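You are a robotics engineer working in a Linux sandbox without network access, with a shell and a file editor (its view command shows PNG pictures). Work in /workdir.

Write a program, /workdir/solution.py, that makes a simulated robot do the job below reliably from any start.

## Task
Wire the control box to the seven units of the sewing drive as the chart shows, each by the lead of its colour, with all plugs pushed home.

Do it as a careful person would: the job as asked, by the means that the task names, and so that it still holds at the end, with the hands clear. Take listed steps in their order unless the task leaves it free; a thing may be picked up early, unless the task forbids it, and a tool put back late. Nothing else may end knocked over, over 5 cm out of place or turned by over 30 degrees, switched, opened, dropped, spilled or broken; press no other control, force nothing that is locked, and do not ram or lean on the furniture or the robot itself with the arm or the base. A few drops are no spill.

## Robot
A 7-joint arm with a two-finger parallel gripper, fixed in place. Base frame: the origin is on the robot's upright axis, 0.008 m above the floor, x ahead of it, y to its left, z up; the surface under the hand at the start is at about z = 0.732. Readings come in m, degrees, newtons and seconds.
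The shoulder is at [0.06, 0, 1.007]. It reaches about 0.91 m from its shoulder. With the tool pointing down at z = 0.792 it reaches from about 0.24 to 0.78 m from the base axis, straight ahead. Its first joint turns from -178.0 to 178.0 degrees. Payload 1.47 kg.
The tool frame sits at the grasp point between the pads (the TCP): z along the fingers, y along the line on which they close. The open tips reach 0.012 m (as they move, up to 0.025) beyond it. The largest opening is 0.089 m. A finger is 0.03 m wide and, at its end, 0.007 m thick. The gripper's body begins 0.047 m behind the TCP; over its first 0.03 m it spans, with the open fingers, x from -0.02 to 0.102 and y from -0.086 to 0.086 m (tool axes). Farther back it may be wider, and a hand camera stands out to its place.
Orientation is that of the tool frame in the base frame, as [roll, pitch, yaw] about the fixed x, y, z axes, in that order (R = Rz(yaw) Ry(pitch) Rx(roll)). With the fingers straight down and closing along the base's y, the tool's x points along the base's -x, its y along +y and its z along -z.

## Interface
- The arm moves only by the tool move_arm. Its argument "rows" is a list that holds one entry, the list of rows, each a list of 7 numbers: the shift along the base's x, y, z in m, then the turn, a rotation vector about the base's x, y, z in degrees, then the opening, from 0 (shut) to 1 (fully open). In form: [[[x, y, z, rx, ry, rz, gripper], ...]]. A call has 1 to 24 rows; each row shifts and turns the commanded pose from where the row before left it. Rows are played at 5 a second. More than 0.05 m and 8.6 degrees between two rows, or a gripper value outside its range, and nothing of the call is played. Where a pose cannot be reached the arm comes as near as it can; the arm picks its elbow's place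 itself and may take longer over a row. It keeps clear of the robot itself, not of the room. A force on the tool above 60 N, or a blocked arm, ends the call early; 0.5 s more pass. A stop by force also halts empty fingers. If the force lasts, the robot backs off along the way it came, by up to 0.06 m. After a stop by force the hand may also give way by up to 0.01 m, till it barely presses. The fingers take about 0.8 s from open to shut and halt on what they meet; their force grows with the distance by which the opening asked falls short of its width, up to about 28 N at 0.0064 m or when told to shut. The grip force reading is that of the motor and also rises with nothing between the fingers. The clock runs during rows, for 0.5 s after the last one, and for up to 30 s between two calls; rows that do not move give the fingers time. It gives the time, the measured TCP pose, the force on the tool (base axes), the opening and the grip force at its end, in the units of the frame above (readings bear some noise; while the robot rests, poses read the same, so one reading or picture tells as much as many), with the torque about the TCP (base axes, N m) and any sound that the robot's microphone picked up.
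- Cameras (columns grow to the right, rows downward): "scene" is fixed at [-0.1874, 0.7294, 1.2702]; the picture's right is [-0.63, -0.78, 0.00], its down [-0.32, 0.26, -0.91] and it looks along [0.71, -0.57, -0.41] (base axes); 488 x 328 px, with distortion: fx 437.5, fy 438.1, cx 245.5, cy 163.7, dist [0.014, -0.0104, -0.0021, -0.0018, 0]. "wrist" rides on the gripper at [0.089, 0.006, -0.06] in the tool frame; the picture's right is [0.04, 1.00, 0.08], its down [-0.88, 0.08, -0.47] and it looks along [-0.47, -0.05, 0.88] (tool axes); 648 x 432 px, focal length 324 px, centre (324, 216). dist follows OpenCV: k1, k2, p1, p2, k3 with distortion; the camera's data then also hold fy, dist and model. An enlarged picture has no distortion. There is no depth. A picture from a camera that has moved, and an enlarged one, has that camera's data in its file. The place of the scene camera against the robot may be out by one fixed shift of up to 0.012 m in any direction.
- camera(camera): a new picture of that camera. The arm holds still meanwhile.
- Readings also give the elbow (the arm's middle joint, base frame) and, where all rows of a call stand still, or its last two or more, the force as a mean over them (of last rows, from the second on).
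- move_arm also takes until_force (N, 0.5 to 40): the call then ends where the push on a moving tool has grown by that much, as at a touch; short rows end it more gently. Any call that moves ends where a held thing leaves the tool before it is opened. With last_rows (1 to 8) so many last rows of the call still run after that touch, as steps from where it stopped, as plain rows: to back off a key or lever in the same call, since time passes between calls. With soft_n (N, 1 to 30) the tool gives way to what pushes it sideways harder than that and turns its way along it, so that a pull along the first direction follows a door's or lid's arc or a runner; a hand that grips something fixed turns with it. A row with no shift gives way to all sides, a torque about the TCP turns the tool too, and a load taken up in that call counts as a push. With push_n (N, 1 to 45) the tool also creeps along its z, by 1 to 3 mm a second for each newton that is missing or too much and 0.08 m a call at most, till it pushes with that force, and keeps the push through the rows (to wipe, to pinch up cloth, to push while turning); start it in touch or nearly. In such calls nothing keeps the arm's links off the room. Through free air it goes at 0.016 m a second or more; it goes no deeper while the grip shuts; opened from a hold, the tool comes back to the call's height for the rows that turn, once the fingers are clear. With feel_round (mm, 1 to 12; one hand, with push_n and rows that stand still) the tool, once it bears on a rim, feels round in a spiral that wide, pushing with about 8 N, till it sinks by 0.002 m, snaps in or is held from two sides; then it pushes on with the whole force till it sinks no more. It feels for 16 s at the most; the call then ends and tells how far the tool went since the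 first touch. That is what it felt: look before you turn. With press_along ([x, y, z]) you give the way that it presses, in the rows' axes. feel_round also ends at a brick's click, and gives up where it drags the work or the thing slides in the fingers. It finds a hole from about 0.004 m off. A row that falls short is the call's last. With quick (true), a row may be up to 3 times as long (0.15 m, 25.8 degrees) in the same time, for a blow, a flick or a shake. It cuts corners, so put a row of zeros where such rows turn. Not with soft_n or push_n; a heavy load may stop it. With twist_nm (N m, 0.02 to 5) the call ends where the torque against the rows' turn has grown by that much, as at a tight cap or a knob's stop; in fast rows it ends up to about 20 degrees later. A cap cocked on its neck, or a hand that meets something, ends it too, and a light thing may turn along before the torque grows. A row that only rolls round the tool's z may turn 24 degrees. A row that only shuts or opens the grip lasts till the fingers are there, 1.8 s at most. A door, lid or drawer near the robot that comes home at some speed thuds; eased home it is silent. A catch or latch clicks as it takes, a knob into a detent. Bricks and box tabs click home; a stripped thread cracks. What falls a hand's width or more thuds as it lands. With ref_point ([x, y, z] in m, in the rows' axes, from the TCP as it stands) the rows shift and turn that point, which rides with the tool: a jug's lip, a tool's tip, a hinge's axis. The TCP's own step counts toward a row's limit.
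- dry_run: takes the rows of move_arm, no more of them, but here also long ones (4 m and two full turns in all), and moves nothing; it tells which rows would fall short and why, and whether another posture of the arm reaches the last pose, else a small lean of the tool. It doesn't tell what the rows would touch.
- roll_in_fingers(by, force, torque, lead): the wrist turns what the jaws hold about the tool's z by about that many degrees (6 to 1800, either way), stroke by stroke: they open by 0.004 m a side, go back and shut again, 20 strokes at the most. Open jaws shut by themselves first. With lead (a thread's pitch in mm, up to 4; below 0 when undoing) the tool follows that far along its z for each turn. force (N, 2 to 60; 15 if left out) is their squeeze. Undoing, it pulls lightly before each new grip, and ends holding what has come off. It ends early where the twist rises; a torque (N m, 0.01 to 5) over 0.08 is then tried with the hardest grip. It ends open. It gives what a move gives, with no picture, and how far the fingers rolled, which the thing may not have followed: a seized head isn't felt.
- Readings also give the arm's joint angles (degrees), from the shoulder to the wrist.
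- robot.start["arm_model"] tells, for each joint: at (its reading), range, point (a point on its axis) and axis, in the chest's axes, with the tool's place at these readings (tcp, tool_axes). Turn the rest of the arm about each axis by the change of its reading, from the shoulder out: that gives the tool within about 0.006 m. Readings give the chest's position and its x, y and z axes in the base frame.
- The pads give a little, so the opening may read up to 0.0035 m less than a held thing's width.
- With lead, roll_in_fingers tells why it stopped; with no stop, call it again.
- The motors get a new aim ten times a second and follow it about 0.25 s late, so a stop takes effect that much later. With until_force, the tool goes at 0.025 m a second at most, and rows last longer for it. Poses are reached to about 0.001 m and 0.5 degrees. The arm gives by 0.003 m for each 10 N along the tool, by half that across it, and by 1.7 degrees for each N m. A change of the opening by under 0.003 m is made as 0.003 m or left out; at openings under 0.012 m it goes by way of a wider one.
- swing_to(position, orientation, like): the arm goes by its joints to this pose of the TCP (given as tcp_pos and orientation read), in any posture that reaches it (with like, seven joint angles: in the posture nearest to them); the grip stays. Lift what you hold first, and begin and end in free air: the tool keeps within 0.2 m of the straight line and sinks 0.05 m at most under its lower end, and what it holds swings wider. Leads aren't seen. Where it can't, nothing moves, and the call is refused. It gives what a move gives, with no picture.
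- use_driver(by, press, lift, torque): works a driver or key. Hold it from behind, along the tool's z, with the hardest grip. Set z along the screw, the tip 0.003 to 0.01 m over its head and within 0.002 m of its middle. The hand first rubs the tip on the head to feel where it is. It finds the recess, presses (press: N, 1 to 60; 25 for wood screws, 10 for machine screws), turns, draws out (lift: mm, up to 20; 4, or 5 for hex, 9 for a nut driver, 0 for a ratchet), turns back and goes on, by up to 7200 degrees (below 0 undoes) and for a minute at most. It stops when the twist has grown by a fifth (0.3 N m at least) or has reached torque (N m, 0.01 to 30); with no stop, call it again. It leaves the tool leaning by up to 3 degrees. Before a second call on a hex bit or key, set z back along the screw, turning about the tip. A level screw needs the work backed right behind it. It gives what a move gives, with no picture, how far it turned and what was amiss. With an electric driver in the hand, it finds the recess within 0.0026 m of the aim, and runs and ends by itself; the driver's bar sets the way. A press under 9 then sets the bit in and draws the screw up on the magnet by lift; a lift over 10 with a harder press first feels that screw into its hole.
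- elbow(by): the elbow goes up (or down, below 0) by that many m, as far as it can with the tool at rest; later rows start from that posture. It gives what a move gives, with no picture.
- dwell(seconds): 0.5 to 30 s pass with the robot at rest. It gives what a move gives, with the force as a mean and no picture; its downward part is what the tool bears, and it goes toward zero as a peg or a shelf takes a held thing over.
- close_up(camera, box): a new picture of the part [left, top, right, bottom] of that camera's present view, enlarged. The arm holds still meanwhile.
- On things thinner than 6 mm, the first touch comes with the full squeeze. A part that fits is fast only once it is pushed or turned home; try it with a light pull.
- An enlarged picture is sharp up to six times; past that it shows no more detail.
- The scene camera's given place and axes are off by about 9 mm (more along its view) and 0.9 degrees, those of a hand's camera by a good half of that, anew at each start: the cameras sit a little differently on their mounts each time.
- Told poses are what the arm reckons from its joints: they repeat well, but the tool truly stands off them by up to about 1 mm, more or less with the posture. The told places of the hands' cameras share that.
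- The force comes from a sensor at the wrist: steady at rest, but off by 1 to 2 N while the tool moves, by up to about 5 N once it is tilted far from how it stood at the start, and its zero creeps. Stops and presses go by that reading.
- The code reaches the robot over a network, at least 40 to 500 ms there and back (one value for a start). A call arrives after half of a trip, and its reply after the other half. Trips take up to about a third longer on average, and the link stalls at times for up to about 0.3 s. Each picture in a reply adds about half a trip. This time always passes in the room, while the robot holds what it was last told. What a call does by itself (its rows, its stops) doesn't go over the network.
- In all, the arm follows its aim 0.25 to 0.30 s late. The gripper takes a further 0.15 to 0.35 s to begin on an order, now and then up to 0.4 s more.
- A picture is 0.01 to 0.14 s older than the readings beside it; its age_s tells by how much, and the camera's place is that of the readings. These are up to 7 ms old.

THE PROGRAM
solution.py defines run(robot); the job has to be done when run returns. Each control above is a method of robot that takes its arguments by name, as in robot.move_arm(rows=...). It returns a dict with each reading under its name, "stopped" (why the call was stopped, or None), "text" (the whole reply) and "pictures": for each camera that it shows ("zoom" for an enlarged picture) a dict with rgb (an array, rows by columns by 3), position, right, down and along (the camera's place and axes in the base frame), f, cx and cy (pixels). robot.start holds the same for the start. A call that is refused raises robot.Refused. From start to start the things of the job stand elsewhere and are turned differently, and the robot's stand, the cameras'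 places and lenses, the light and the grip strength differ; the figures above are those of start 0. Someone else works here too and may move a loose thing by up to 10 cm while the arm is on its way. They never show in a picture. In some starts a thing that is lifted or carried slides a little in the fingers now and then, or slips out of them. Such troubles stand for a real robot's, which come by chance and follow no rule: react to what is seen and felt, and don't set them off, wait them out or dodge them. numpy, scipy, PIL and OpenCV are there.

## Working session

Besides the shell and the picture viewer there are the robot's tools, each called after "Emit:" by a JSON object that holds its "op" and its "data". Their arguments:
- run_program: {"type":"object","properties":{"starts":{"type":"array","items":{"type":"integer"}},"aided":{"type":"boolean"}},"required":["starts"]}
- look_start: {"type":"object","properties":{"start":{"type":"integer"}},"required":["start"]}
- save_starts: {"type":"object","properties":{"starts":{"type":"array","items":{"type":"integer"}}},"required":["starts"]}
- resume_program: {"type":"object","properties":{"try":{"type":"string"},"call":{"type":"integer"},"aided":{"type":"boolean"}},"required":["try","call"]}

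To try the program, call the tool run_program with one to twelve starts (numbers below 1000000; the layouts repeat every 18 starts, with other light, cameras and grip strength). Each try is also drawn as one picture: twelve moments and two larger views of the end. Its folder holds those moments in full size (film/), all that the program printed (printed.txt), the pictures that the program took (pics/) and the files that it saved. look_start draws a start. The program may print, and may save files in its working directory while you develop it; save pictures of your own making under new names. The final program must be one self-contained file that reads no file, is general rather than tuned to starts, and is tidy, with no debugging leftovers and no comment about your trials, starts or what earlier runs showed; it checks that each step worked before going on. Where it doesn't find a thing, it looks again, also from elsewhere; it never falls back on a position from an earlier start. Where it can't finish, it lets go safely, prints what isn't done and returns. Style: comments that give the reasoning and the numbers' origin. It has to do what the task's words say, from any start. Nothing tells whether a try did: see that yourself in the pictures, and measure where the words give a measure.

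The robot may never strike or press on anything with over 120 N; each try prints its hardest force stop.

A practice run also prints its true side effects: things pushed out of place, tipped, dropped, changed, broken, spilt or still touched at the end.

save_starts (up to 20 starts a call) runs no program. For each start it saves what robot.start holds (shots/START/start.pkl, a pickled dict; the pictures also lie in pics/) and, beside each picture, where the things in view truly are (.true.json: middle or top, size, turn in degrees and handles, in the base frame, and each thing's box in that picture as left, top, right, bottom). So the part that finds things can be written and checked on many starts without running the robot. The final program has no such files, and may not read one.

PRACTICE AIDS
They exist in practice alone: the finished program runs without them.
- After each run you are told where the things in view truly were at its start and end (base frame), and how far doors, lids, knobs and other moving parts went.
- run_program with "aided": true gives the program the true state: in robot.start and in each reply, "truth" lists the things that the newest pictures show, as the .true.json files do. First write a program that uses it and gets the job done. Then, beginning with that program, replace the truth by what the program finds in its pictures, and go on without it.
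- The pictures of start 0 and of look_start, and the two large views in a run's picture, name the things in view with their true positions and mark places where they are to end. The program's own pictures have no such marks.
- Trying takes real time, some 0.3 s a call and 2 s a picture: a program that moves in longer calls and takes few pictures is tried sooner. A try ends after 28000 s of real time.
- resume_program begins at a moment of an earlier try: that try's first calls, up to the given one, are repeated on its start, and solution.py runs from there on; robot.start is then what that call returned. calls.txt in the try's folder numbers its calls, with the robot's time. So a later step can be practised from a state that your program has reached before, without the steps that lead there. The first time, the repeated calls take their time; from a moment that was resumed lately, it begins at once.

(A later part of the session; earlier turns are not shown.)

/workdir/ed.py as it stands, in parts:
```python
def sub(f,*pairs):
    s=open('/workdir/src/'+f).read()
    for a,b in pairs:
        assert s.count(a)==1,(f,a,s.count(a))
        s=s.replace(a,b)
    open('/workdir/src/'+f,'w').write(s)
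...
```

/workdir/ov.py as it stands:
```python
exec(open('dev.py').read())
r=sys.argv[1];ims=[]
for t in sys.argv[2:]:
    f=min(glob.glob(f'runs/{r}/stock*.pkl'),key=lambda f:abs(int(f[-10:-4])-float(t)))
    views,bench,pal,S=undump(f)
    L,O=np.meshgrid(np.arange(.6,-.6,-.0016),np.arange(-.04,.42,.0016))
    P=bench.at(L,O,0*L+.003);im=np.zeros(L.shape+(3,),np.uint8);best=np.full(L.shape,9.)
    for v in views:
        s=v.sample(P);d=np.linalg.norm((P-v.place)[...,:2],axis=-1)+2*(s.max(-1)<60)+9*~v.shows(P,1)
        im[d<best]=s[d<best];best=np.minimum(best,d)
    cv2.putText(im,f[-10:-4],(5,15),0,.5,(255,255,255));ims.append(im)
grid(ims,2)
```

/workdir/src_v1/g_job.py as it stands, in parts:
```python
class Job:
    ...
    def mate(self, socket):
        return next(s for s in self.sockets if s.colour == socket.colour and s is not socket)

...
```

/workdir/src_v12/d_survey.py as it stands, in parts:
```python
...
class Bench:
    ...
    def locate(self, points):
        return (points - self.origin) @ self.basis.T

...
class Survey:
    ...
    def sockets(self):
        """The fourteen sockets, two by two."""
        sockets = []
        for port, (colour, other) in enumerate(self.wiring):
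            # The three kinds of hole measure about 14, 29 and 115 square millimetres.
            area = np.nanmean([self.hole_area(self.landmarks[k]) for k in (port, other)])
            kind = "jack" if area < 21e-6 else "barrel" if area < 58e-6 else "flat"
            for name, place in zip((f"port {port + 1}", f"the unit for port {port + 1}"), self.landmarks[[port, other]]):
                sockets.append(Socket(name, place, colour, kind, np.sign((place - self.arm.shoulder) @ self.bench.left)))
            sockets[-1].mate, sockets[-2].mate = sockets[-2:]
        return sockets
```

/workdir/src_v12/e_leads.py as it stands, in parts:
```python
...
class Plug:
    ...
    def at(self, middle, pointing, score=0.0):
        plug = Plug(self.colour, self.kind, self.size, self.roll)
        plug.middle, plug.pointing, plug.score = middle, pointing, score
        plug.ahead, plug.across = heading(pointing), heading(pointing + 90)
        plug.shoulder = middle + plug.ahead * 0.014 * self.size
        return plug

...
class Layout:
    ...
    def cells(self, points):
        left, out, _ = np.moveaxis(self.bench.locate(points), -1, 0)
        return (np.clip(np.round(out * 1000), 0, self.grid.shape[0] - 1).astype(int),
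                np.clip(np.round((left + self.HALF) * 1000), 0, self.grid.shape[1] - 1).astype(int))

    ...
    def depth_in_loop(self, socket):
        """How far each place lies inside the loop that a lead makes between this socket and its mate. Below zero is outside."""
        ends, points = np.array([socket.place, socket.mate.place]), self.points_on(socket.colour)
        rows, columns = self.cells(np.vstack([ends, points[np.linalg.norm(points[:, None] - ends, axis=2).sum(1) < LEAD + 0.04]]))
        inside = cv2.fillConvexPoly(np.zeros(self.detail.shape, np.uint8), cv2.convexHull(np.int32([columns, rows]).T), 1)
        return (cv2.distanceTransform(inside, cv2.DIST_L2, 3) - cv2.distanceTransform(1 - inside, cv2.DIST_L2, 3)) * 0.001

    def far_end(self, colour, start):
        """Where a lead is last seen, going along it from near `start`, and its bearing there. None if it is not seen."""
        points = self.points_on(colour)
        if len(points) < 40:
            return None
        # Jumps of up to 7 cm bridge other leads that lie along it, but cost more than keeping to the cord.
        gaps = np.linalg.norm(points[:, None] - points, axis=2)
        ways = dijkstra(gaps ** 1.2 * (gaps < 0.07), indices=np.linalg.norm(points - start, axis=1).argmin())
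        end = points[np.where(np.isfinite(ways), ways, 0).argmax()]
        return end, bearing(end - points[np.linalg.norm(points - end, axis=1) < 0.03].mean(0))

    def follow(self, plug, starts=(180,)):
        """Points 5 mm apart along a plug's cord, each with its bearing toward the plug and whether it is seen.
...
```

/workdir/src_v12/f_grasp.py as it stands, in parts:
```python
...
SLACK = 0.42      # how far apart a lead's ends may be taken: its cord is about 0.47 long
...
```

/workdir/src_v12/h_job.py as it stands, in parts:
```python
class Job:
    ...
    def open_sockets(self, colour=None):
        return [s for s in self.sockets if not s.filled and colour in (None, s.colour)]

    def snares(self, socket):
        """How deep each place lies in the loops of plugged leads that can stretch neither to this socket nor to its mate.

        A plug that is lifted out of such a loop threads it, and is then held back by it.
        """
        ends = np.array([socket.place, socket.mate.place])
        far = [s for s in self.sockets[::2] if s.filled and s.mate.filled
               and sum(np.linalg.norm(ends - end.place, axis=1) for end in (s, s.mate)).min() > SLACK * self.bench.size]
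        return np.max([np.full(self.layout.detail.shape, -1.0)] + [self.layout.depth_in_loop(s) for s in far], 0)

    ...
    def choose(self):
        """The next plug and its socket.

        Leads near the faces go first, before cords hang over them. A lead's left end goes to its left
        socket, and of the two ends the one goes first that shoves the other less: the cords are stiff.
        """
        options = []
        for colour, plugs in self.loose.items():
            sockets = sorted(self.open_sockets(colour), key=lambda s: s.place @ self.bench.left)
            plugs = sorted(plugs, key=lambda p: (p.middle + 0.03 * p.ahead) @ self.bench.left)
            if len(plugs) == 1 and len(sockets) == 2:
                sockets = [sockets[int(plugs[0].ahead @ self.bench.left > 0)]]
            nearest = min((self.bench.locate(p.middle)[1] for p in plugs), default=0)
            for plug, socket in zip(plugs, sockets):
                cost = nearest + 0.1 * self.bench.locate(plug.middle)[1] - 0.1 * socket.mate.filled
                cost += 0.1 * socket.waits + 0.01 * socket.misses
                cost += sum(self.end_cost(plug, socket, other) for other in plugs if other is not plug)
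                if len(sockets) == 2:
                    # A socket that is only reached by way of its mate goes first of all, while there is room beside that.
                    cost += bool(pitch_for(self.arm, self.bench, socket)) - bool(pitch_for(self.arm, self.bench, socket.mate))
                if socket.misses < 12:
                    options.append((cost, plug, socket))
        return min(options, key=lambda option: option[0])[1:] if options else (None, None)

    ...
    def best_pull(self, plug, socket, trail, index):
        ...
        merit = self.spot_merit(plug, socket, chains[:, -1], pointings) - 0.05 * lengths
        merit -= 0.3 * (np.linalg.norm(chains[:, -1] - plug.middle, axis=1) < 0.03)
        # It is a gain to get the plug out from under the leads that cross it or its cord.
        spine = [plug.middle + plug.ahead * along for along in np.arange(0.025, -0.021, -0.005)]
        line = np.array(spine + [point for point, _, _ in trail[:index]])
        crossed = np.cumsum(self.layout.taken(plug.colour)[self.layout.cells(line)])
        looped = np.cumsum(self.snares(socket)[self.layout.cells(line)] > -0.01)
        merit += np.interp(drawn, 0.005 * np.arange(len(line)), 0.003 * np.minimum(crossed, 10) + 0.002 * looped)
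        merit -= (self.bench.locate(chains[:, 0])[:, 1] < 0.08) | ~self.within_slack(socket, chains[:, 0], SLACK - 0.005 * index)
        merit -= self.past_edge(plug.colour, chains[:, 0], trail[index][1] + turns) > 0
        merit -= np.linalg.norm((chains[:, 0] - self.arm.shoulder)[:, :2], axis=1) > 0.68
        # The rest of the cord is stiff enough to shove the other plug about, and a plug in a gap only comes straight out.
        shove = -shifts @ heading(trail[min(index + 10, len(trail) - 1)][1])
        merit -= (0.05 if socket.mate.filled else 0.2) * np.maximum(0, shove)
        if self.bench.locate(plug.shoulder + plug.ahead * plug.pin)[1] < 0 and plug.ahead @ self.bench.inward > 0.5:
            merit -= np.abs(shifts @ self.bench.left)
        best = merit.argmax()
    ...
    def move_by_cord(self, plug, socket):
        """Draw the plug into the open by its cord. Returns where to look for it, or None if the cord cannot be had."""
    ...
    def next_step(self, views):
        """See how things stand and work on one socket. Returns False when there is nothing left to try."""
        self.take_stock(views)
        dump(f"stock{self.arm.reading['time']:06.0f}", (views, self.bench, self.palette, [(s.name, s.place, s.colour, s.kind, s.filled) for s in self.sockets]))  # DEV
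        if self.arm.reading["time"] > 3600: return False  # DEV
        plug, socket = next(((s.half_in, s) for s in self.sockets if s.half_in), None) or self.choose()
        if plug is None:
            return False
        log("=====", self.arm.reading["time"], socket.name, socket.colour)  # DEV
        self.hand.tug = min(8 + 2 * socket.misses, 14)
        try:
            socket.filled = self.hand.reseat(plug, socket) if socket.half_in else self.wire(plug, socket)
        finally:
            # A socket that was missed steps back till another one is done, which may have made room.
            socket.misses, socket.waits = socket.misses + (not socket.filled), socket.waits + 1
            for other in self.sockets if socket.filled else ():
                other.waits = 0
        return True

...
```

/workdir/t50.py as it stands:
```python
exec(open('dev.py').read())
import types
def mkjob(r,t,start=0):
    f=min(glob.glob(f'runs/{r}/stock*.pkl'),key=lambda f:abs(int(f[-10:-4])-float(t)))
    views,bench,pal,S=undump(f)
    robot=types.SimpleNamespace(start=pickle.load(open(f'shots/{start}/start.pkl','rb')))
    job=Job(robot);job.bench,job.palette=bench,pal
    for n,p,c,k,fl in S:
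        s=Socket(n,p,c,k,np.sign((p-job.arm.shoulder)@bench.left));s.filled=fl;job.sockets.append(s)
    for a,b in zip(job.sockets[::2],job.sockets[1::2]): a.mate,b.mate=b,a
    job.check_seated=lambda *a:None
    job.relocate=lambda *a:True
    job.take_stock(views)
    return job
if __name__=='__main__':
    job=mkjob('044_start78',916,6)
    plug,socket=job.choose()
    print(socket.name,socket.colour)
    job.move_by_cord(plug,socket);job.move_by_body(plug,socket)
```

```bash
cd /workdir && ./fin 056; ./sq 056 | sed 's/stopped in row[^|]*line, //g; s/c0 w1[0-4][0-9]* =True/./g' | grep -A1 -E "start(131|149|169|121)" | cut -c1-1500; grep "=====" runs/056_start131/log.txt | cut -c7- | sed 's/the unit for port/U/' | tr '\n' ';'
```

```text
056_start110 : 14 seated, least score 0.77 most gap 1.0
056_start116 : 14 seated, least score 0.84 most gap 1.0
056_start118 : 14 seated, least score 0.71 most gap 0.6
056_start121 : 14 seated, least score 0.77 most gap 1.0
056_start122 : 14 seated, least score 0.67 most gap 0.5
056_start124 : 14 seated, least score 0.77 most gap 1.0
056_start125 : 14 seated, least score 0.75 most gap 2.0
056_start131 Not done: the white lead is not in port 5. Not done: the purple lead is not in port 7. : 11 seated, least score -0.0 most gap 12.1
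056_start137 : 14 seated, least score 0.77 most gap 1.5
056_start149 : 14 seated, least score 0.8 most gap 1.0
056_start169 : 14 seated, least score 0.63 most gap 1.0
056_start186 : 14 seated, least score 0.79 most gap 1.0
-- 056_start121
| c0 cord w032 . | c0 body w111 c0 w111 REAR PUSH =True | c0 cord w032 . | c0 body w111 c0 w111 REAR PUSH =True | c0 body w097 c0 body w084 c0 cord w035 c0 body w116 . | c0 body w111 . | . | c0 cord w032 . | . | . | . | c0 w111 REAR PUSH =True | c0 w111 REAR PUSH =True | c0 w111 REAR PUSH =True
--
-- 056_start131
| c0 cord w015 c0 body w107 . | . | . | . | . | c0 cord w037 c0 body w c0 cord w022 HELD FAST 0.0022 c0 w c0 body w c0 w c0 | c0 w078 c0 cord w03 HELD FAST 0.003 c0 cord w033 . | . | c0 cord w037 HELD FAST 0.0037 c90 cord w037 HELD FAST 0.0037 c20 cord w033 HELD FAST 0.0033 c20 body w137 . | . | blind c20 cord w041 HELD FAST 0.0041 blind blind blind blind cord w033 HELD FAST 0.0033 blind c20 body w c20 cord w03 HELD FAST 0.003 c20 cord w033 HELD FAST 0.0033 c20 body w c20 | c20 cord w c20 body w c0 cord w c0 cord w022 HELD FAST 0.0022 c20 body w c20 body w c90 | c0 body w c0 cord w044 HELD FAST 0.0044 c0 cord w041 HELD FAST 0.0041 c20 body w c20 cord w022 HELD FAST 0.0022 c20 body w c20 | . | c20 cord w03 HELD FAST 0.003 c0 cord w022 HELD FAST 0.0022 c20 cord w022 HELD FAST 0.0022 c20 body w c20 body w c20 cord w044 HELD FAST 0.0044 c0 | c0 cord w044 HELD FAST 0.0044 c0 body w144 HELD FAST 0.0144 c0 w c0 body w148 HELD FAST 0.0159 c20 w c20 body w c20 | . | c20 body w181 HELD FAST 0.0166 c90 cord w c90 body w118 HELD FAST 0.0133 c0 body w115 c90 body w c90 body w c90 | c90 cord w033 HELD FAST 0.0033 c90 cord w033 HELD FAST 0.0033 c90 cord w048 HELD FAST 0.0048 SNAG [-0.6, 0.3, -0.1] c90 body w c0 w c0 cord w c0 | c0 w111 REAR PUSH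 =True | c0 cord w048 HELD FAST 0.0041 SNAG [1.1, -0.1, -0.8] c20 body w185 HELD FAST 0.0185 c20 w c20 body w141 HELD FAST 0.0089 c90 cord w048 HELD FAST 0.0048 c20 body w111 c90
--
-- 056_start149
| c0 cord w017 c0 w112 REAR PUSH =True | . | c0 w112 REAR PUSH =True | . | c0 w112 REAR PUSH =True | c0 cord w031 c0 cord w027 c0 body w112 c0 cord w027 c0 body w112 . | . | c0 cord w037 HELD FAST 0.0037 c20 cord w031 . | c0 cord w027 . | c0 w c0 body w143 . | c0 w112 REAR PUSH =True | c0 w112 REAR PUSH =True | c0 w112 REAR PUSH =True | c0 w112 REAR PUSH =True
-- 056_start169
| . | c0 body w112 . | . | . | c0 w c0 body w117 . | c0 cord w c0 body w c0 cord w c0 cord w035 c0 w123 | . | c90 body w117 c90 w073 rolled 53 c90 w064 rolled 53 c90 body w117 c90 w073 rolled 53 . | c90 cord w024 SNAG [0.4, -2.4, -1.7] SNAG [0.6, -2.3, -2.8] SNAG [1.0, -1.6, -2.4] SNAG [1.5, -0.7, -3.0] SNAG [1.3, 0.1, -3.0] SNAG [0.3, -0.1, 0.0] c20 cord w033 c90 w068 rolled 53 SNAG [0.3, -0.1, 0.2] c20 w c20 body w185 . | . | . | . | . | . | .
61.6 port 4 red;214.0 U 4 red;274.4 U 6 orange;334.3 port 6 orange;398.9 U 2 green;459.0 port 2 green;702.7 port 2 green;912.1 U 1 blue;972.7 port 1 blue;1262.5 U 7 purple;1330.0 port 7 purple;1634.8 port 7 purple;1906.5 port 7 purple;2171.1 U 3 yellow;2236.1 port 7 purple;2533.4 port 7 purple;2809.5 port 3 yellow;2881.4 port 7 purple;3144.1 port 7 purple;3417.1 U 5 white;3516.2 port 7 purple;
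```

```bash
cd /workdir && python3 ov.py 056_start131 214 334 459 703 912 973 1262 1330 1635 2171; ./lg 056_start131 150 | grep -E "=====|by |HELD|take" | sed -n '12,75p' | cut -c1-130
```

```text
take 7 0 0.0 height 0.0008 width 0.0111 wanted 0.0113
===== 398.9 the unit for port 2 green
take 7 0 0.0 height 0.0016 width 0.0111 wanted 0.0113
===== 459.0 port 2 green
by cord [-0.0894, 0.1018, 0.0022] [0.1502, 0.0991, 0.0] [-0.0825, 0.1175, 0.006] 24.9869 0.0323 0.0084
take 0 0 0.0 height 0.0007 width 0.0037 wanted 0.0075
by body 206.0 166 -0.016 [-0.0841, 0.1012, 0.006] 0.0 0.0231682
take 0 0 0.0045 height 0.0083 width 0 wanted 0.0113
by cord [0.0215, 0.1905, 0.0022] [0.2196, 0.0131, 0.0] [0.0377, 0.1932, 0.006] 17.5337 0.017 0.0136
take 0 0 0.0 height 0.0008 width 0.0022 wanted 0.0075
HELD FAST 0.0022
take 7 0 0.0 height 0.0162 width 0 wanted 0.0113
by body 18 18 0.0 [0.1348, 0.1517, 0.006] 60.0 0.009002324
take 30 0 0.0 height 0.0147 width 0 wanted 0.0113
take 7 0 0.0 height 0.0161 width 0 wanted 0.0113
===== 702.7 port 2 green
take 17 -16 0.0 height 0.0018 width 0.0078 wanted 0.0113
by cord [0.0513, 0.1883, 0.0022] [0.2196, 0.0131, 0.0] [0.1259, 0.1841, 0.006] -60.0 0.0277 0.0072
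take 0 0 0.0 height 0.001 width 0.003 wanted 0.0075
HELD FAST 0.003
by cord [0.065, 0.1481, 0.0022] [0.012, 0.0588, 0.0] [0.0613, 0.163, 0.006] 38.5602 0.0279 0.0012
take 0 0 0.0 height 0.0007 width 0.0033 wanted 0.0075
take 7 12 0.0 height 0.0005 width 0.0111 wanted 0.0113
===== 912.1 the unit for port 1 blue
take 10 0 0.0 height 0.0008 width 0.0141 wanted 0.014
===== 972.7 port 1 blue
by cord [0.1899, 0.095, 0.0022] [0.1898, 0.0632, 0.0] [0.1131, 0.0992, 0.006] 6.9956 0.0476 0.015
take 0 0 0.0 height 0.0005 width 0.0037 wanted 0.0075
HELD FAST 0.0037
by cord [0.2223, 0.0834, 0.0022] [0.1836, 0.1212, 0.0] [0.2402, 0.1021, 0.006] -3.9998 0.1172 0.0102
take 0 0 0.0 height 0.0006 width 0.0037 wanted 0.0075
HELD FAST 0.0037
by cord [0.2152, 0.108, 0.0022] [0.1502, 0.0991, 0.0] [0.2149, 0.1179, 0.006] 3.9977 0.1243 0.009
take 0 0 0.0 height 0.0006 width 0.0033 wanted 0.0075
HELD FAST 0.0033
by body 98.0 48 0.02 [-0.0338, 0.1787, 0.006] 0.0 0.18376978
take 0 0 0.0045 height 0.0063 width 0.0137 wanted 0.0171
take 7 0 0.0 height 0.0009 width 0.0144 wanted 0.014
===== 1262.5 the unit for port 7 purple
take 7 0 0.0 height 0.0008 width 0.0141 wanted 0.014
===== 1330.0 port 7 purple
by cord [-0.2177, 0.0598, 0.0022] [-0.0894, 0.0447, 0.0] [-0.0494, 0.0798, 0.006] -33.6401 0.0315 0.0428
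take 0 -4 0.0 height 0.0005 width 0.0041 wanted 0.0075
HELD FAST 0.0041
by cord [-0.1321, 0.0681, 0.0022] [-0.1073, 0.0537, 0.0] [-0.0397, 0.0809, 0.003] -30.3059 0.0483 0.0326
take 0 0 0.0 height 0.0039 width 0.0033 wanted 0.0075
HELD FAST 0.0033
by body 80.0 30 0.02 [-0.0165, 0.1605, 0.006] 0.0 0.014840496
take 0 0 0.0045 height 0.0152 width 0 wanted 0.0171
by cord [-0.1074, 0.0737, 0.0022] [-0.0748, 0.0664, 0.0] [-0.0347, 0.0799, 0.006] -46.5437 0.0356 0.0084
take 0 0 0.0 height 0.0007 width 0.003 wanted 0.0075
HELD FAST 0.003
by cord [-0.0768, 0.0779, 0.0022] [-0.1646, 0.146, 0.0] [-0.1377, 0.1375, 0.006] -45.9939 0.0352 0.0358
take 0 0 0.0 height 0.0008 width 0.0033 wanted 0.0075
HELD FAST 0.0033
by body 143.0 108 0.014 [-0.0205, 0.1684, 0.006] 0.0 0.014449776
take 0 0 0.0045 height 0.0139 width 0 wanted 0.0171
===== 1634.8 port 7 purple
by cord [-0.0289, 0.0804, 0.0022] [-0.1646, 0.146, 0.0] [-0.1293, 0.1701, 0.006] -43.996 0.0596 0.0852
take 0 0 0.0 height 0.0046 width 0 wanted 0.0075
by body 297 297 0.0 [-0.0167, 0.1666, 0.006] 0.0 0.014938501
take 0 0 0.0045 height 0.0198 width 0 wanted 0.0171
by cord [-0.1574, 0.0684, 0.0022] [-0.0894, 0.0447, 0.0] [-0.0381, 0.0811, 0.006] -37.6163 0.0336 0.0854
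take 0 0 0.0 height 0.0048 width 0 wanted 0.0075
```

View /workdir/v/m.png

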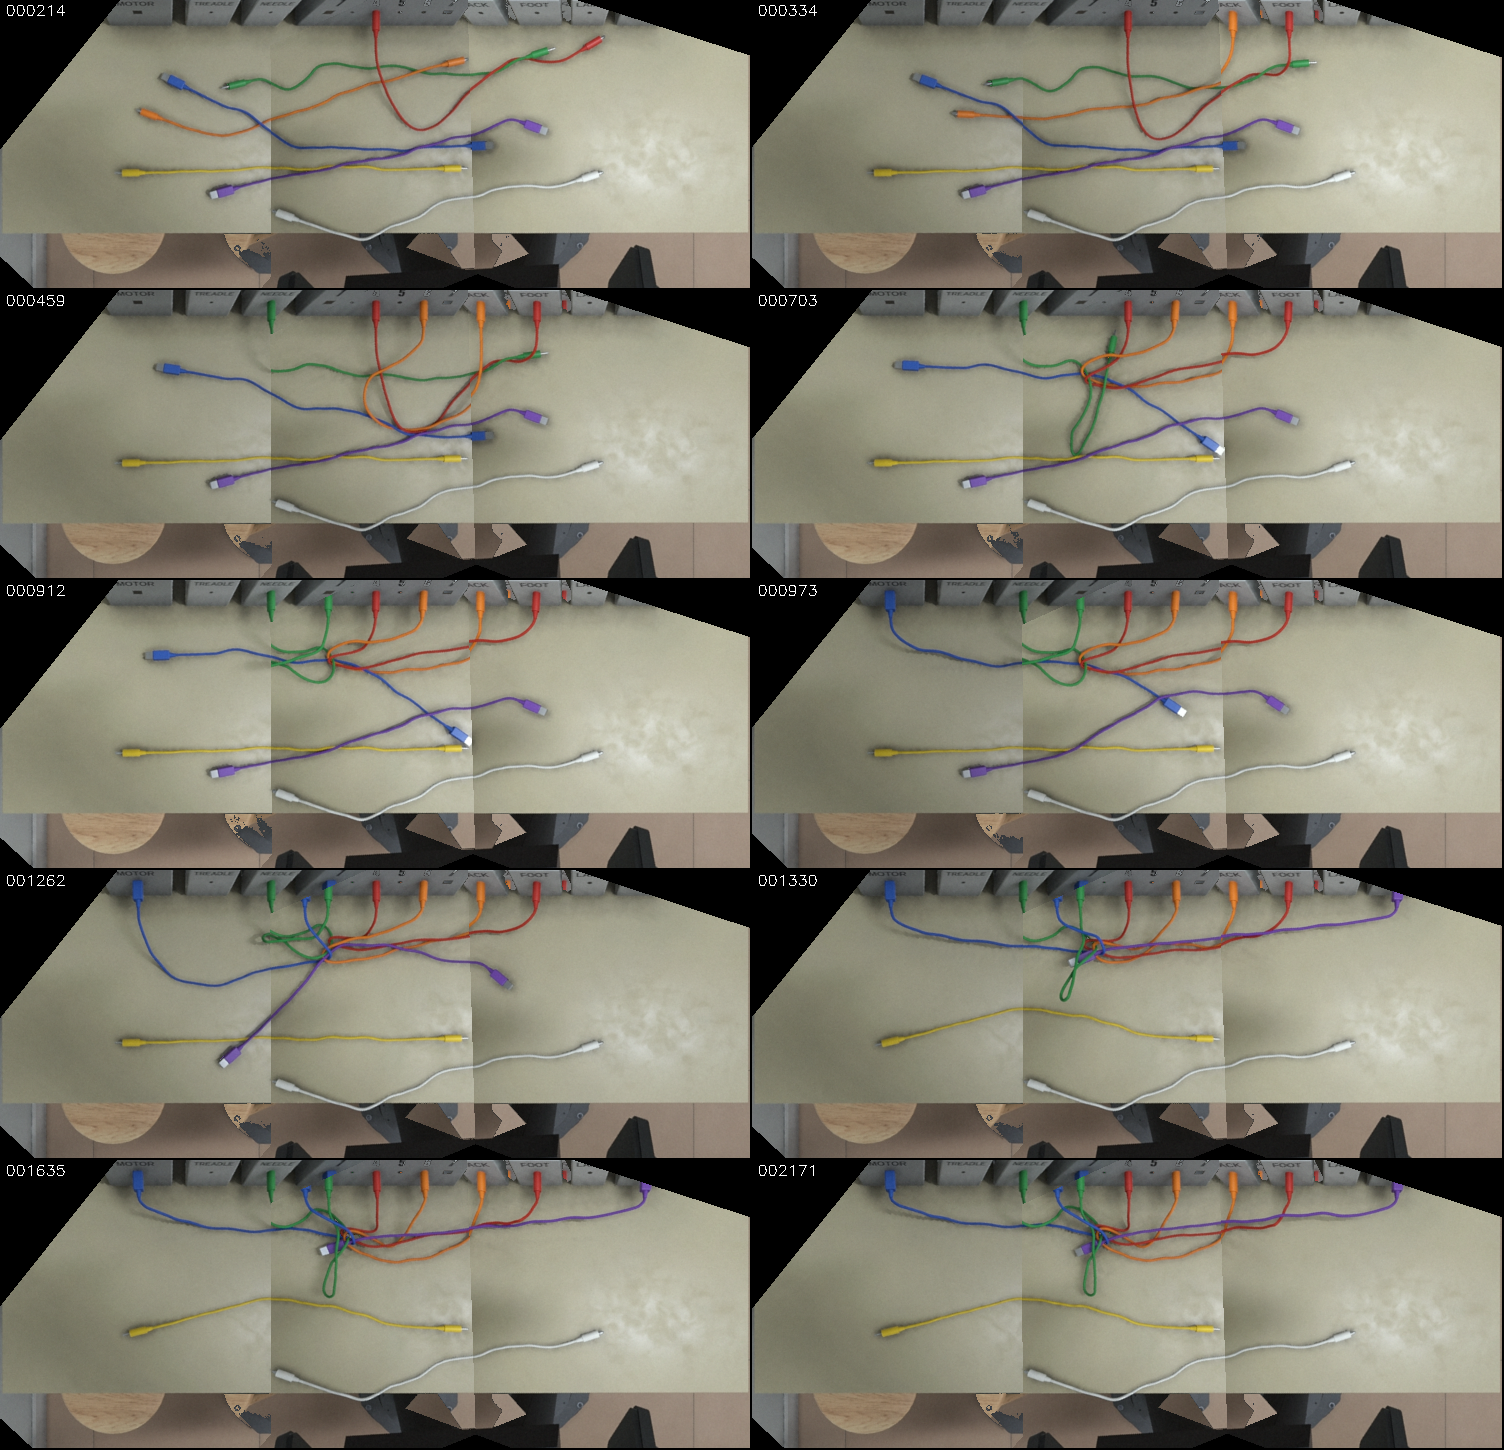

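```bash
cd /workdir && cat > t72.py <<'EOF'
exec(open('t50.py').read().split("if __name__")[0])
import re
log=lambda *a:None
for d in sorted(sum([glob.glob(f'runs/{r}_start*') for r in sys.argv[1:]],[])):
    r=d[5:]
    for blk in open(d+'/log.txt').read().split('===== ')[1:]:
        ls=blk.split('\n');t=float(ls[0].split()[0]);col=ls[0].split()[-1]
        by=[(i,l) for i,l in enumerate(ls) if l.startswith('by ')]
        if not by or not by[0][1].startswith('by cord'): continue
        p,s,e=[np.array(eval(x)) for x in re.findall(r'\[[^\]]*\]',by[0][1])]
        job=mkjob(r,t,int(r.split('start')[1])%18);L=job.layout;b=job.bench
        info=[]
        for k in job.sockets[::2]:
            if k.filled and k.mate.filled:
                D=L.depth_in_loop(k);d0,d1=D[L.cells(b.at(*p))],D[L.cells(b.at(*(p+s)))]
                if d0>0: info.append(k.colour[:2]+('X' if d1<0 else '-'))
        print('OUT' if any(i[-1]=='X' for i in info) else 'IN' if info else 'FREE',r,int(t),col,','.join(info),'moves',len(by),'held',blk.count('HELD FAST'),'carry',blk.count('CARRY'),'ok' if re.search('RESULT.*True',blk) else 'MISS',flush=True)
EOF
(python3 t72.py 044 045 049 > /tmp/a.txt &  python3 t72.py 054 056 037 > /tmp/b.txt; wait); cat /tmp/a.txt /tmp/b.txt | sort > /tmp/c.txt; cut -d' ' -f1 /tmp/c.txt | uniq -c; grep -v "^FREE" /tmp/c.txt; echo; grep "^FREE" /tmp/c.txt | grep -v "held 0 carry 0 ok"
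```

```text
     90 FREE
     25 IN
     43 OUT
IN 037_start55 686 green re- moves 1 held 0 carry 0 ok
IN 037_start55 859 orange re- moves 1 held 0 carry 0 ok
IN 037_start69 1016 yellow gr- moves 2 held 0 carry 0 ok
IN 037_start69 378 red gr- moves 1 held 0 carry 0 ok
IN 044_start73 463 green re- moves 1 held 0 carry 0 ok
IN 044_start75 700 orange gr- moves 1 held 0 carry 0 ok
IN 044_start84 508 purple or- moves 1 held 0 carry 0 ok
IN 044_start85 301 red gr- moves 1 held 0 carry 2 MISS
IN 044_start85 544 orange re- moves 1 held 0 carry 1 MISS
IN 045_start103 331 red gr- moves 1 held 0 carry 2 MISS
IN 045_start105 1003 blue gr- moves 1 held 0 carry 0 ok
IN 045_start93 627 orange gr- moves 1 held 0 carry 0 ok
IN 045_start97 1406 red or- moves 2 held 0 carry 0 MISS
IN 045_start98 786 orange gr- moves 4 held 0 carry 0 MISS
IN 049_start104 423 orange gr- moves 1 held 0 carry 0 ok
IN 049_start91 465 green re- moves 1 held 0 carry 0 ok
IN 054_start109 449 green re- moves 1 held 0 carry 0 ok
IN 054_start111 558 orange gr- moves 1 held 0 carry 0 ok
IN 054_start113 2744 purple wh- moves 3 held 2 carry 0 MISS
IN 054_start117 289 green re- moves 1 held 0 carry 0 ok
IN 054_start123 482 red gr- moves 1 held 0 carry 0 ok
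IN 054_start127 434 green re- moves 1 held 0 carry 0 ok
IN 054_start138 491 purple or- moves 1 held 0 carry 0 ok
IN 056_start137 515 green re- moves 1 held 0 carry 0 ok
IN 056_start149 550 green re-,or- moves 5 held 0 carry 0 ok
OUT 037_start59 1420 purple reX,orX moves 2 held 0 carry 0 ok
OUT 037_start59 803 green reX,orX moves 2 held 0 carry 0 ok
OUT 037_start60 1406 purple reX,whX moves 2 held 0 carry 0 MISS
OUT 037_start66 751 purple orX moves 3 held 0 carry 0 MISS
OUT 044_start79 251 red grX moves 1 held 0 carry 0 MISS
OUT 044_start84 595 red orX moves 1 held 1 carry 0 ok
OUT 044_start85 699 orange reX moves 3 held 1 carry 0 ok
OUT 045_start101 738 orange reX moves 1 held 0 carry 0 ok
OUT 045_start103 643 orange grX moves 1 held 0 carry 0 ok
OUT 045_start106 878 red grX moves 2 held 0 carry 0 ok
OUT 045_start93 805 purple reX,orX moves 1 held 0 carry 0 ok
OUT 049_start102 900 red orX moves 1 held 0 carry 0 ok
OUT 049_start119 485 orange reX moves 1 held 1 carry 0 ok
OUT 049_start119 892 green reX moves 3 held 0 carry 0 ok
OUT 049_start150 1441 purple reX,whX,orX moves 2 held 0 carry 0 ok
OUT 049_start99 535 green reX moves 1 held 0 carry 0 ok
OUT 054_start109 1450 yellow grX moves 2 held 0 carry 0 ok
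OUT 054_start109 889 blue grX moves 1 held 0 carry 0 ok
OUT 054_start111 730 purple re-,orX moves 1 held 0 carry 0 ok
OUT 054_start113 2153 purple reX,whX moves 4 held 3 carry 0 MISS
OUT 054_start113 2479 purple reX,whX moves 3 held 2 carry 2 MISS
OUT 054_start113 784 orange blX moves 1 held 0 carry 0 ok
OUT 054_start120 468 purple orX moves 4 held 0 carry 0 ok
OUT 054_start123 1321 yellow grX moves 2 held 0 carry 0 ok
OUT 054_start123 699 blue grX moves 1 held 0 carry 0 ok
OUT 054_start127 1470 yellow grX moves 2 held 0 carry 0 ok
OUT 054_start127 690 blue grX moves 1 held 0 carry 0 ok
OUT 054_start168 1303 purple reX,orX moves 3 held 1 carry 0 ok
OUT 056_start110 652 blue grX moves 1 held 0 carry 0 ok
OUT 056_start121 375 red grX moves 1 held 0 carry 0 ok
OUT 056_start122 511 orange grX moves 3 held 0 carry 0 ok
OUT 056_start124 1001 blue yeX moves 2 held 0 carry 0 ok
OUT 056_start124 1235 red orX moves 2 held 0 carry 0 ok
OUT 056_start124 624 yellow orX moves 1 held 0 carry 0 ok
OUT 056_start131 1330 purple reX moves 6 held 4 carry 0 MISS
OUT 056_start131 1634 purple reX,orX moves 6 held 1 carry 0 MISS
OUT 056_start131 2236 purple reX,orX moves 6 held 4 carry 0 MISS
OUT 056_start131 2533 purple reX moves 4 held 3 carry 0 MISS
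OUT 056_start131 3144 purple reX,orX moves 5 held 3 carry 0 MISS
OUT 056_start131 459 green reX,orX moves 4 held 1 carry 0 MISS
OUT 056_start137 1281 yellow grX moves 1 held 0 carry 0 ok
OUT 056_start137 727 orange grX moves 1 held 0 carry 0 MISS
OUT 056_start149 1109 purple reX moves 1 held 0 carry 0 ok

FREE 037_start59 71 red  moves 1 held 0 carry 0 MISS
FREE 037_start63 337 green  moves 6 held 0 carry 0 MISS
FREE 037_start64 1217 blue  moves 3 held 0 carry 0 MISS
FREE 037_start64 1473 blue  moves 1 held 0 carry 0 MISS
FREE 037_start64 1776 blue  moves 2 held 0 carry 0 MISS
FREE 037_start64 889 blue  moves 3 held 0 carry 0 MISS
FREE 044_start75 361 green  moves 6 held 0 carry 0 MISS
FREE 045_start105 843 blue  moves 6 held 1 carry 0 MISS
FREE 045_start114 1141 purple  moves 5 held 0 carry 0 MISS
FREE 045_start114 1781 purple  moves 1 held 0 carry 0 MISS
FREE 045_start93 300 green  moves 6 held 0 carry 0 MISS
FREE 049_start102 1073 purple  moves 2 held 0 carry 1 MISS
FREE 049_start102 1198 purple  moves 3 held 0 carry 1 MISS
FREE 049_start102 2083 purple  moves 2 held 0 carry 0 MISS
FREE 049_start133 1244 blue  moves 2 held 1 carry 2 MISS
FREE 049_start150 1722 purple  moves 6 held 6 carry 0 MISS
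FREE 049_start150 2118 purple  moves 6 held 3 carry 0 MISS
FREE 049_start150 2540 purple  moves 6 held 2 carry 0 MISS
FREE 049_start91 1372 yellow  moves 6 held 0 carry 0 MISS
FREE 049_start91 1730 yellow  moves 6 held 0 carry 0 MISS
FREE 049_start91 2093 yellow  moves 1 held 0 carry 0 MISS
FREE 049_start91 2178 yellow  moves 6 held 0 carry 0 MISS
FREE 049_start91 2540 yellow  moves 6 held 0 carry 0 MISS
FREE 049_start95 657 green  moves 1 held 0 carry 0 MISS
FREE 054_start113 1848 purple  moves 1 held 1 carry 2 MISS
FREE 056_start131 3516 purple  moves 5 held 4 carry 0 MISS
FREE 056_start131 702 green  moves 2 held 1 carry 0 ok
FREE 056_start131 972 blue  moves 4 held 3 carry 0 ok
FREE 056_start149 921 blue  moves 2 held 1 carry 0 ok
FREE 056_start169 622 orange  moves 4 held 0 carry 0 MISS
```

```bash
cd /workdir && cat > t73.py <<'EOF'
exec(open('t50.py').read().split("if __name__")[0])
log=lambda *a:None
def track(job,colour):
    return np.array([q for p in job.loose[colour] for q,_,_ in job.layout.follow(p)]).reshape(-1,3)
for r in sys.argv[1:]:
    n=int(r.split('start')[1])
    job=mkjob(r,0,n%18);L=job.layout
    near={c:min(job.bench.locate(p.middle)[1] for p in job.loose[c]) for c in job.loose if job.loose[c]}
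    cols=sorted(near,key=near.get)
    T={c:track(job,c) for c in cols};out=[]
    for i,a in enumerate(cols):
        for b in cols[i+1:]:
            if (a in('blue','green','yellow'))==(b in('blue','green','yellow')): continue
            D=np.linalg.norm(T[a][:,None]-T[b],axis=2);ia,ib=np.nonzero(D<0.004)
            if len(ia):
                c=L.cells((T[a][ia]+T[b][ib])/2);d=L.maps[a][c]-L.maps[b][c]
                out.append(f"{a[:2]}{'>' if d.sum()>0 else '<'}{b[:2]}:{len(d)},{d.mean():.2f}")
    print('%2d'%(n%18),r[9:],' '.join(c[:2]+'%.0f'%(near[c]*100) for c in cols),'|',' '.join(out),flush=True)
EOF
(python3 t73.py $(ls runs | grep -E "^(054)_") $(ls runs | grep -E "^(049)_" | head -6) > /tmp/a.txt &  python3 t73.py $(ls runs | grep -E "^056_") $(ls runs | grep -E "^(049)_" | tail -6)> /tmp/b.txt; wait); cat /tmp/a.txt /tmp/b.txt | sort -n
```

```text
 0 108 bl3 pu3 gr3 or12 re14 wh19 ye24 | pu>gr:47,0.82
 1 109 re4 gr5 or11 bl15 pu17 wh24 ye27 | re>gr:11,0.97 or>bl:20,0.88 pu<ye:51,-0.95 wh<ye:10,-0.98
 1 127 re3 gr5 or11 bl15 pu17 wh24 ye27 | re>gr:8,1.00 or>bl:22,0.86 wh<ye:7,-0.98
 1 91 re3 gr4 or10 bl15 pu17 wh24 ye27 | re>gr:9,0.87 or>bl:25,0.81 wh<ye:23,-0.91
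 2 110 or1 gr2 bl14 re17 pu23 ye24 wh25 | or<gr:41,-0.13 bl<re:6,-1.00
 2 92 or1 gr2 bl14 re17 pu23 ye24 wh26 | or<gr:102,-0.50 bl<re:9,-0.89
 3 111 gr3 re4 or8 pu11 bl21 ye23 wh28 | 
 4 112 gr4 re11 or13 bl14 pu20 ye28 wh30 | re>bl:63,0.74 or>bl:81,0.99 ye>wh:24,0.97
 5 113 gr1 re1 or6 bl9 pu16 ye23 wh24 | gr>re:11,0.85 gr<or:10,-0.95 or<bl:8,-0.59 bl<pu:21,-0.92 pu>ye:41,0.91
 5 131 gr1 re1 or6 bl9 pu16 ye23 wh24 | gr>re:12,0.96 gr<or:6,-0.97 or<bl:7,-0.67 bl<pu:27,-0.85 pu>ye:13,0.78
 5 149 re1 gr1 or6 bl9 pu16 ye23 wh24 | re<gr:7,-0.58 gr<or:10,-0.93 or<bl:7,-0.85 bl<pu:36,-0.79 pu>ye:12,0.66
 5 95 re1 gr2 or6 bl9 pu16 ye23 wh24 | re<gr:12,-0.92 gr<or:7,-0.99 or<bl:8,-0.76 bl<pu:20,-0.67 pu>ye:22,0.98
 6 132 gr4 bl7 re10 wh11 or12 pu21 ye22 | bl<or:77,-0.85 re>ye:18,0.57 wh<ye:8,-0.94 pu>ye:10,0.88
 6 150 gr4 bl7 re10 wh11 or12 pu21 ye22 | bl<or:50,-0.97 re>ye:12,0.61 wh<ye:8,-1.00 pu>ye:9,0.83
 6 168 gr4 bl7 re10 wh11 or12 pu21 ye22 | bl<or:63,-0.91 re>ye:17,0.72 wh<ye:7,-0.89 pu>ye:9,0.73
 6 186 gr4 bl7 re11 wh11 or11 pu21 ye22 | bl<or:142,-0.95 re>ye:14,0.68 wh<ye:11,-0.99 pu>ye:12,0.76
 7 115 gr2 re5 or6 bl13 pu21 ye23 wh27 | gr<re:9,-0.84 or<bl:9,-0.68
 7 133 gr2 re5 or6 bl12 pu21 ye23 wh27 | gr<re:8,-0.76 or<bl:13,-0.66
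 7 151 gr2 re5 or6 bl11 pu21 ye23 wh27 | gr<re:6,-0.71 or<bl:8,-0.91
 7 169 gr2 re5 or6 bl12 pu21 ye23 wh27 | gr<re:5,-0.59 or<bl:10,-0.46
 8 116 re3 gr3 bl9 or11 pu13 ye28 wh30 | re<gr:6,-0.98 bl>or:16,0.62 bl>pu:13,0.97 ye>wh:9,0.83
 9 117 re3 gr4 or11 bl16 pu19 ye21 wh24 | re<gr:5,-0.87 gr>or:24,0.76 bl>pu:24,0.99 pu>ye:7,0.78
 9 99 re2 gr5 or11 bl16 pu20 ye21 wh24 | re<gr:5,-0.80 gr>or:28,0.74 bl>pu:21,0.99 pu>ye:8,0.61
10 100 gr1 or6 bl6 re7 pu19 ye23 wh27 | gr<or:22,-0.42 or<bl:34,-0.97 bl<re:5,-1.00
10 118 gr1 or6 bl6 re7 pu19 ye23 wh27 | gr<or:20,-0.41 or<bl:27,-0.92 bl<re:6,-1.00
11 119 bl1 re2 or7 gr9 pu20 wh24 ye30 | bl<re:15,-0.84 bl<or:16,-0.45 re>gr:24,0.89 or<gr:14,-0.56 pu>ye:19,0.49 wh<ye:10,-0.64
11 137 bl1 re2 or7 gr9 pu20 wh24 ye30 | bl<re:11,-0.95 bl<or:13,-0.75 re>gr:22,0.88 or<gr:15,-0.88 pu>ye:24,0.71 wh<ye:12,-0.89
12 102 gr6 pu11 or11 re15 bl18 ye24 wh30 | re>bl:6,0.94
12 120 gr6 pu11 or11 re15 bl18 ye24 wh30 | re>bl:5,1.00
12 138 gr6 pu11 or11 re15 bl18 ye24 wh30 | re>bl:5,0.99
13 121 gr1 re6 or7 bl10 pu22 ye25 wh28 | gr<or:2,-0.89 bl<pu:65,-0.89 ye>wh:11,0.91
14 104 gr3 re6 or6 pu15 bl17 ye24 wh29 | 
14 122 gr3 or6 re7 pu15 bl16 ye23 wh29 | 
15 123 or3 gr7 re9 bl17 wh20 ye23 pu24 | gr<re:17,-0.74 wh>ye:61,0.39
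16 124 or2 gr7 ye11 pu11 re13 bl15 wh22 | gr<re:29,-0.83 ye>pu:9,0.83 pu<bl:9,-0.94
17 125 gr1 or7 re15 bl15 pu19 ye24 wh27 | gr>or:36,0.62 bl>pu:15,1.00 ye<wh:10,-0.98
```

```bash
cd /workdir && diff -rq src src_v12; cat > /tmp/e.py <<'EOF'
from ed import *
sub('e_leads.py',('''    def far_end(self, colour, start):''','''    def lies_under(self, colour, other, cords):
        """Whether one lead is hidden by another where the two meet. `cords` holds points along each."""
        mine, others = np.nonzero(np.linalg.norm(cords[colour][:, None] - cords[other], axis=2) < 0.004)
        cells = self.cells((cords[colour][mine] + cords[other][others]) / 2)
        return np.sum(self.maps[other][cells] - self.maps[colour][cells]) > 2   # a square crossing makes about 5

    def far_end(self, colour, start):'''))
sub('h_job.py',
('''        ends = np.array([socket.place, socket.mate.place])
        far = [s for s in self.sockets[::2] if s.filled and s.mate.filled
               and sum(np.linalg.norm(ends - end.place, axis=1) for end in (s, s.mate)).min() > SLACK * self.bench.size]
''','''        ends = np.array([socket.place, socket.mate.place])
        far = [s for s in self.wired_ports()
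               if sum(np.linalg.norm(ends - end.place, axis=1) for end in (s, s.mate)).min() > SLACK * self.bench.size]
'''),
('''    def snares(self, socket):''','''    def wired_ports(self):
        """The ports whose leads are in at both ends."""
        return [s for s in self.sockets[::2] if s.filled and s.mate.filled]

    def pinned(self, socket, cords):
        """Whether this socket's lead lies under a loose one that belongs far away.

        Lifted first, it would link with that one, and two linked loops span only about 0.4 from middle to middle.
        """
        far = {s.colour for s in self.open_sockets()
               if np.linalg.norm(s.place + s.mate.place - socket.place - socket.mate.place) / 2 > 0.405 * self.bench.size}
        return any(self.layout.lies_under(socket.colour, colour, cords) for colour in far)

    def snares(self, socket):'''),
('''        options = []
        for colour, plugs in self.loose.items():
''','''        options = []
        cords = {colour: np.reshape([point for plug in plugs for point, _, _ in self.layout.follow(plug)], (-1, 3))
                 for colour, plugs in self.loose.items()}
        for colour, plugs in self.loose.items():
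'''),
('''            nearest = min((self.bench.locate(p.middle)[1] for p in plugs), default=0)
''','''            rank = min((self.bench.locate(p.middle)[1] for p in plugs), default=0) + 0.25 * self.pinned(sockets[0], cords)
'''),
('cost = nearest + 0.1','cost = rank + 0.1'),
('''        merit -= (self.bench.locate(chains[:, 0])[:, 1] < 0.08)''','''        # A bight that is lifted out of a plugged loop drags that along, on to the plug.
        for inside in (self.layout.depth_in_loop(port) > 0 for port in self.wired_ports()):
            merit -= 0.012 * (inside[self.layout.cells(chain[0])] & ~inside[self.layout.cells(chains[:, 0])])
        merit -= (self.bench.locate(chains[:, 0])[:, 1] < 0.08)'''),
)
EOF
python3 -c "import sys;sys.path.insert(0,'.');exec(open('/tmp/e.py').read())"
cat > t74.py <<'EOF'
exec(open('t50.py').read().split("if __name__")[0])
import re
out=[]
def log(*a): out.append(a)
cases='037_start59:803 037_start66:751 044_start79:251 044_start84:595 044_start85:699 045_start106:878 049_start119:485 049_start119:892 049_start99:535 054_start109:1450 054_start113:784 054_start120:468 054_start168:1303 056_start122:511 056_start124:1001 056_start131:459 056_start137:727'
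for c in cases.split():
    r,t=c.split(':');job=mkjob(r,t,int(r.split('start')[1])%18)
    blk=[b for b in open(f'runs/{r}/log.txt').read().split('===== ')[1:] if int(float(b.split()[0]))==int(t)][0]
    old=[l for l in blk.split('\n') if l.startswith('by cord')][0];name=' '.join(blk.split('\n')[0].split()[1:-1])
    s=[s for s in job.sockets if s.name==name][0];m=np.array(eval(re.search(r'close \w+ \[\((\[[^\]]*\])',blk).group(1)))
    plug=min(job.loose[s.colour],key=lambda p:np.linalg.norm(job.bench.locate(p.middle)-m))
    job.move_by_cord(plug,s);n=out[-1]
    f=lambda v:'(%4.0f %4.0f)'%(v[0]*1e3,v[1]*1e3)
    print(c,s.colour[:3],*[f(eval(x)) for x in re.findall(r'\[[^\]]*\]',old)],'->',*[f(x) for x in n[1:4]])
for r,t in (('056_start131',912),('054_start113',397),('056_start124',800),('056_start121',700)):
    job=mkjob(r,t,int(r.split('start')[1])%18);t0=time.time();p,s=job.choose();print(r,list(job.loose),s.name,s.colour,time.time()-t0)
print([(s.colour,round(float(job.bench.locate((s.place+s.mate.place)/2)[0]),3)) for s in job.sockets[::2]],job.bench.size)
EOF
python3 t74.py
```

```text
037_start59:803 gre ( -85  146) ( 107  -54) ( -67  128) -> ( -93  146) (  80    5) (-100  143)
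037_start66:751 pur (-146  168) ( -79  116) (-194  238) -> (-232  136) (-179  -14) (-268  135)
044_start79:251 red ( 107   66) ( 150  132) ( 222  167) -> (  97   67) ( 165  146) ( 220  174)
044_start84:595 red (-137  169) (-122  104) (-220  232) -> (-104  173) (  57  -82) (-108  151)
044_start85:699 ora (-168  149) (-135   36) (-241  161) -> (-131  190) (-200   -0) (-219  169)
045_start106:878 red (  85  178) ( -98  -69) (  70  159) -> (  81  177) (-115  -80) (  65  158)
049_start119:485 ora (-175  127) (-219   18) (-348  139) -> (-134  123) (  61   52) (-148  134)
049_start119:892 gre (-206  101) ( 137  117) (-104  188) -> (-204  101) (  23   33) (-219  108)
049_start99:535 gre (-128   98) ( 200   12) ( -75  102) -> (-218  108) ( 100   66) (-167  145)
054_start109:1450 yel (  39  148) ( 139   16) ( -37  157) -> (  39  148) ( 128  -56) ( -39  155)
054_start113:784 ora ( 174  144) (-161   80) (  91  186) -> ( 174  144) (-161   80) (  91  186)
054_start120:468 pur ( -53   92) ( -91   78) ( -68  114) -> ( -51   92) (-108   52) ( -72  106)
054_start168:1303 pur ( -91  153) (-201   89) (-177  193) -> (-272  105) (-139  -15) (-102  149)
056_start122:511 ora (  99  110) ( -52  -29) ( 199   89) -> ( 207   88) ( -40    1) ( 214   85)
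056_start124:1001 blu ( 175  177) ( 217  -38) ( 169  176) -> ( 173  177) (  91  -42) (  47  183)
056_start131:459 gre ( -89  102) ( 150   99) ( -82  118) -> (-120  100) ( 171   57) ( -79  114)
056_start137:727 ora (  43  171) ( -90  -43) (  74  144) -> (  92  141) ( -66   45) (  82  149)
056_start131 ['blue', 'yellow', 'white', 'purple'] the unit for port 7 purple 1.4947760105133057
054_start113 ['blue', 'yellow', 'red', 'white', 'orange', 'purple'] the unit for port 6 orange 1.9493205547332764
056_start124 ['blue', 'red', 'white'] the unit for port 1 blue 1.125359058380127
056_start121 ['blue', 'yellow', 'white', 'orange', 'purple'] the unit for port 6 orange 1.8970706462860107
[('blue', 0.239), ('green', 0.127), ('yellow', 0.152), ('red', -0.132), ('white', -0.187), ('orange', -0.127), ('purple', -0.261)] 0.9990081480229872
```

```bash
cd /workdir && sed -i 's/self.arm.reading\["time"\] > 3600/self.arm.reading["time"] > 3000/' src/h_job.py && ./build.sh && cp -r src src_v13
python3 -c "import ast;ast.parse(open('solution.py').read())"
```

```text
(no output)
```

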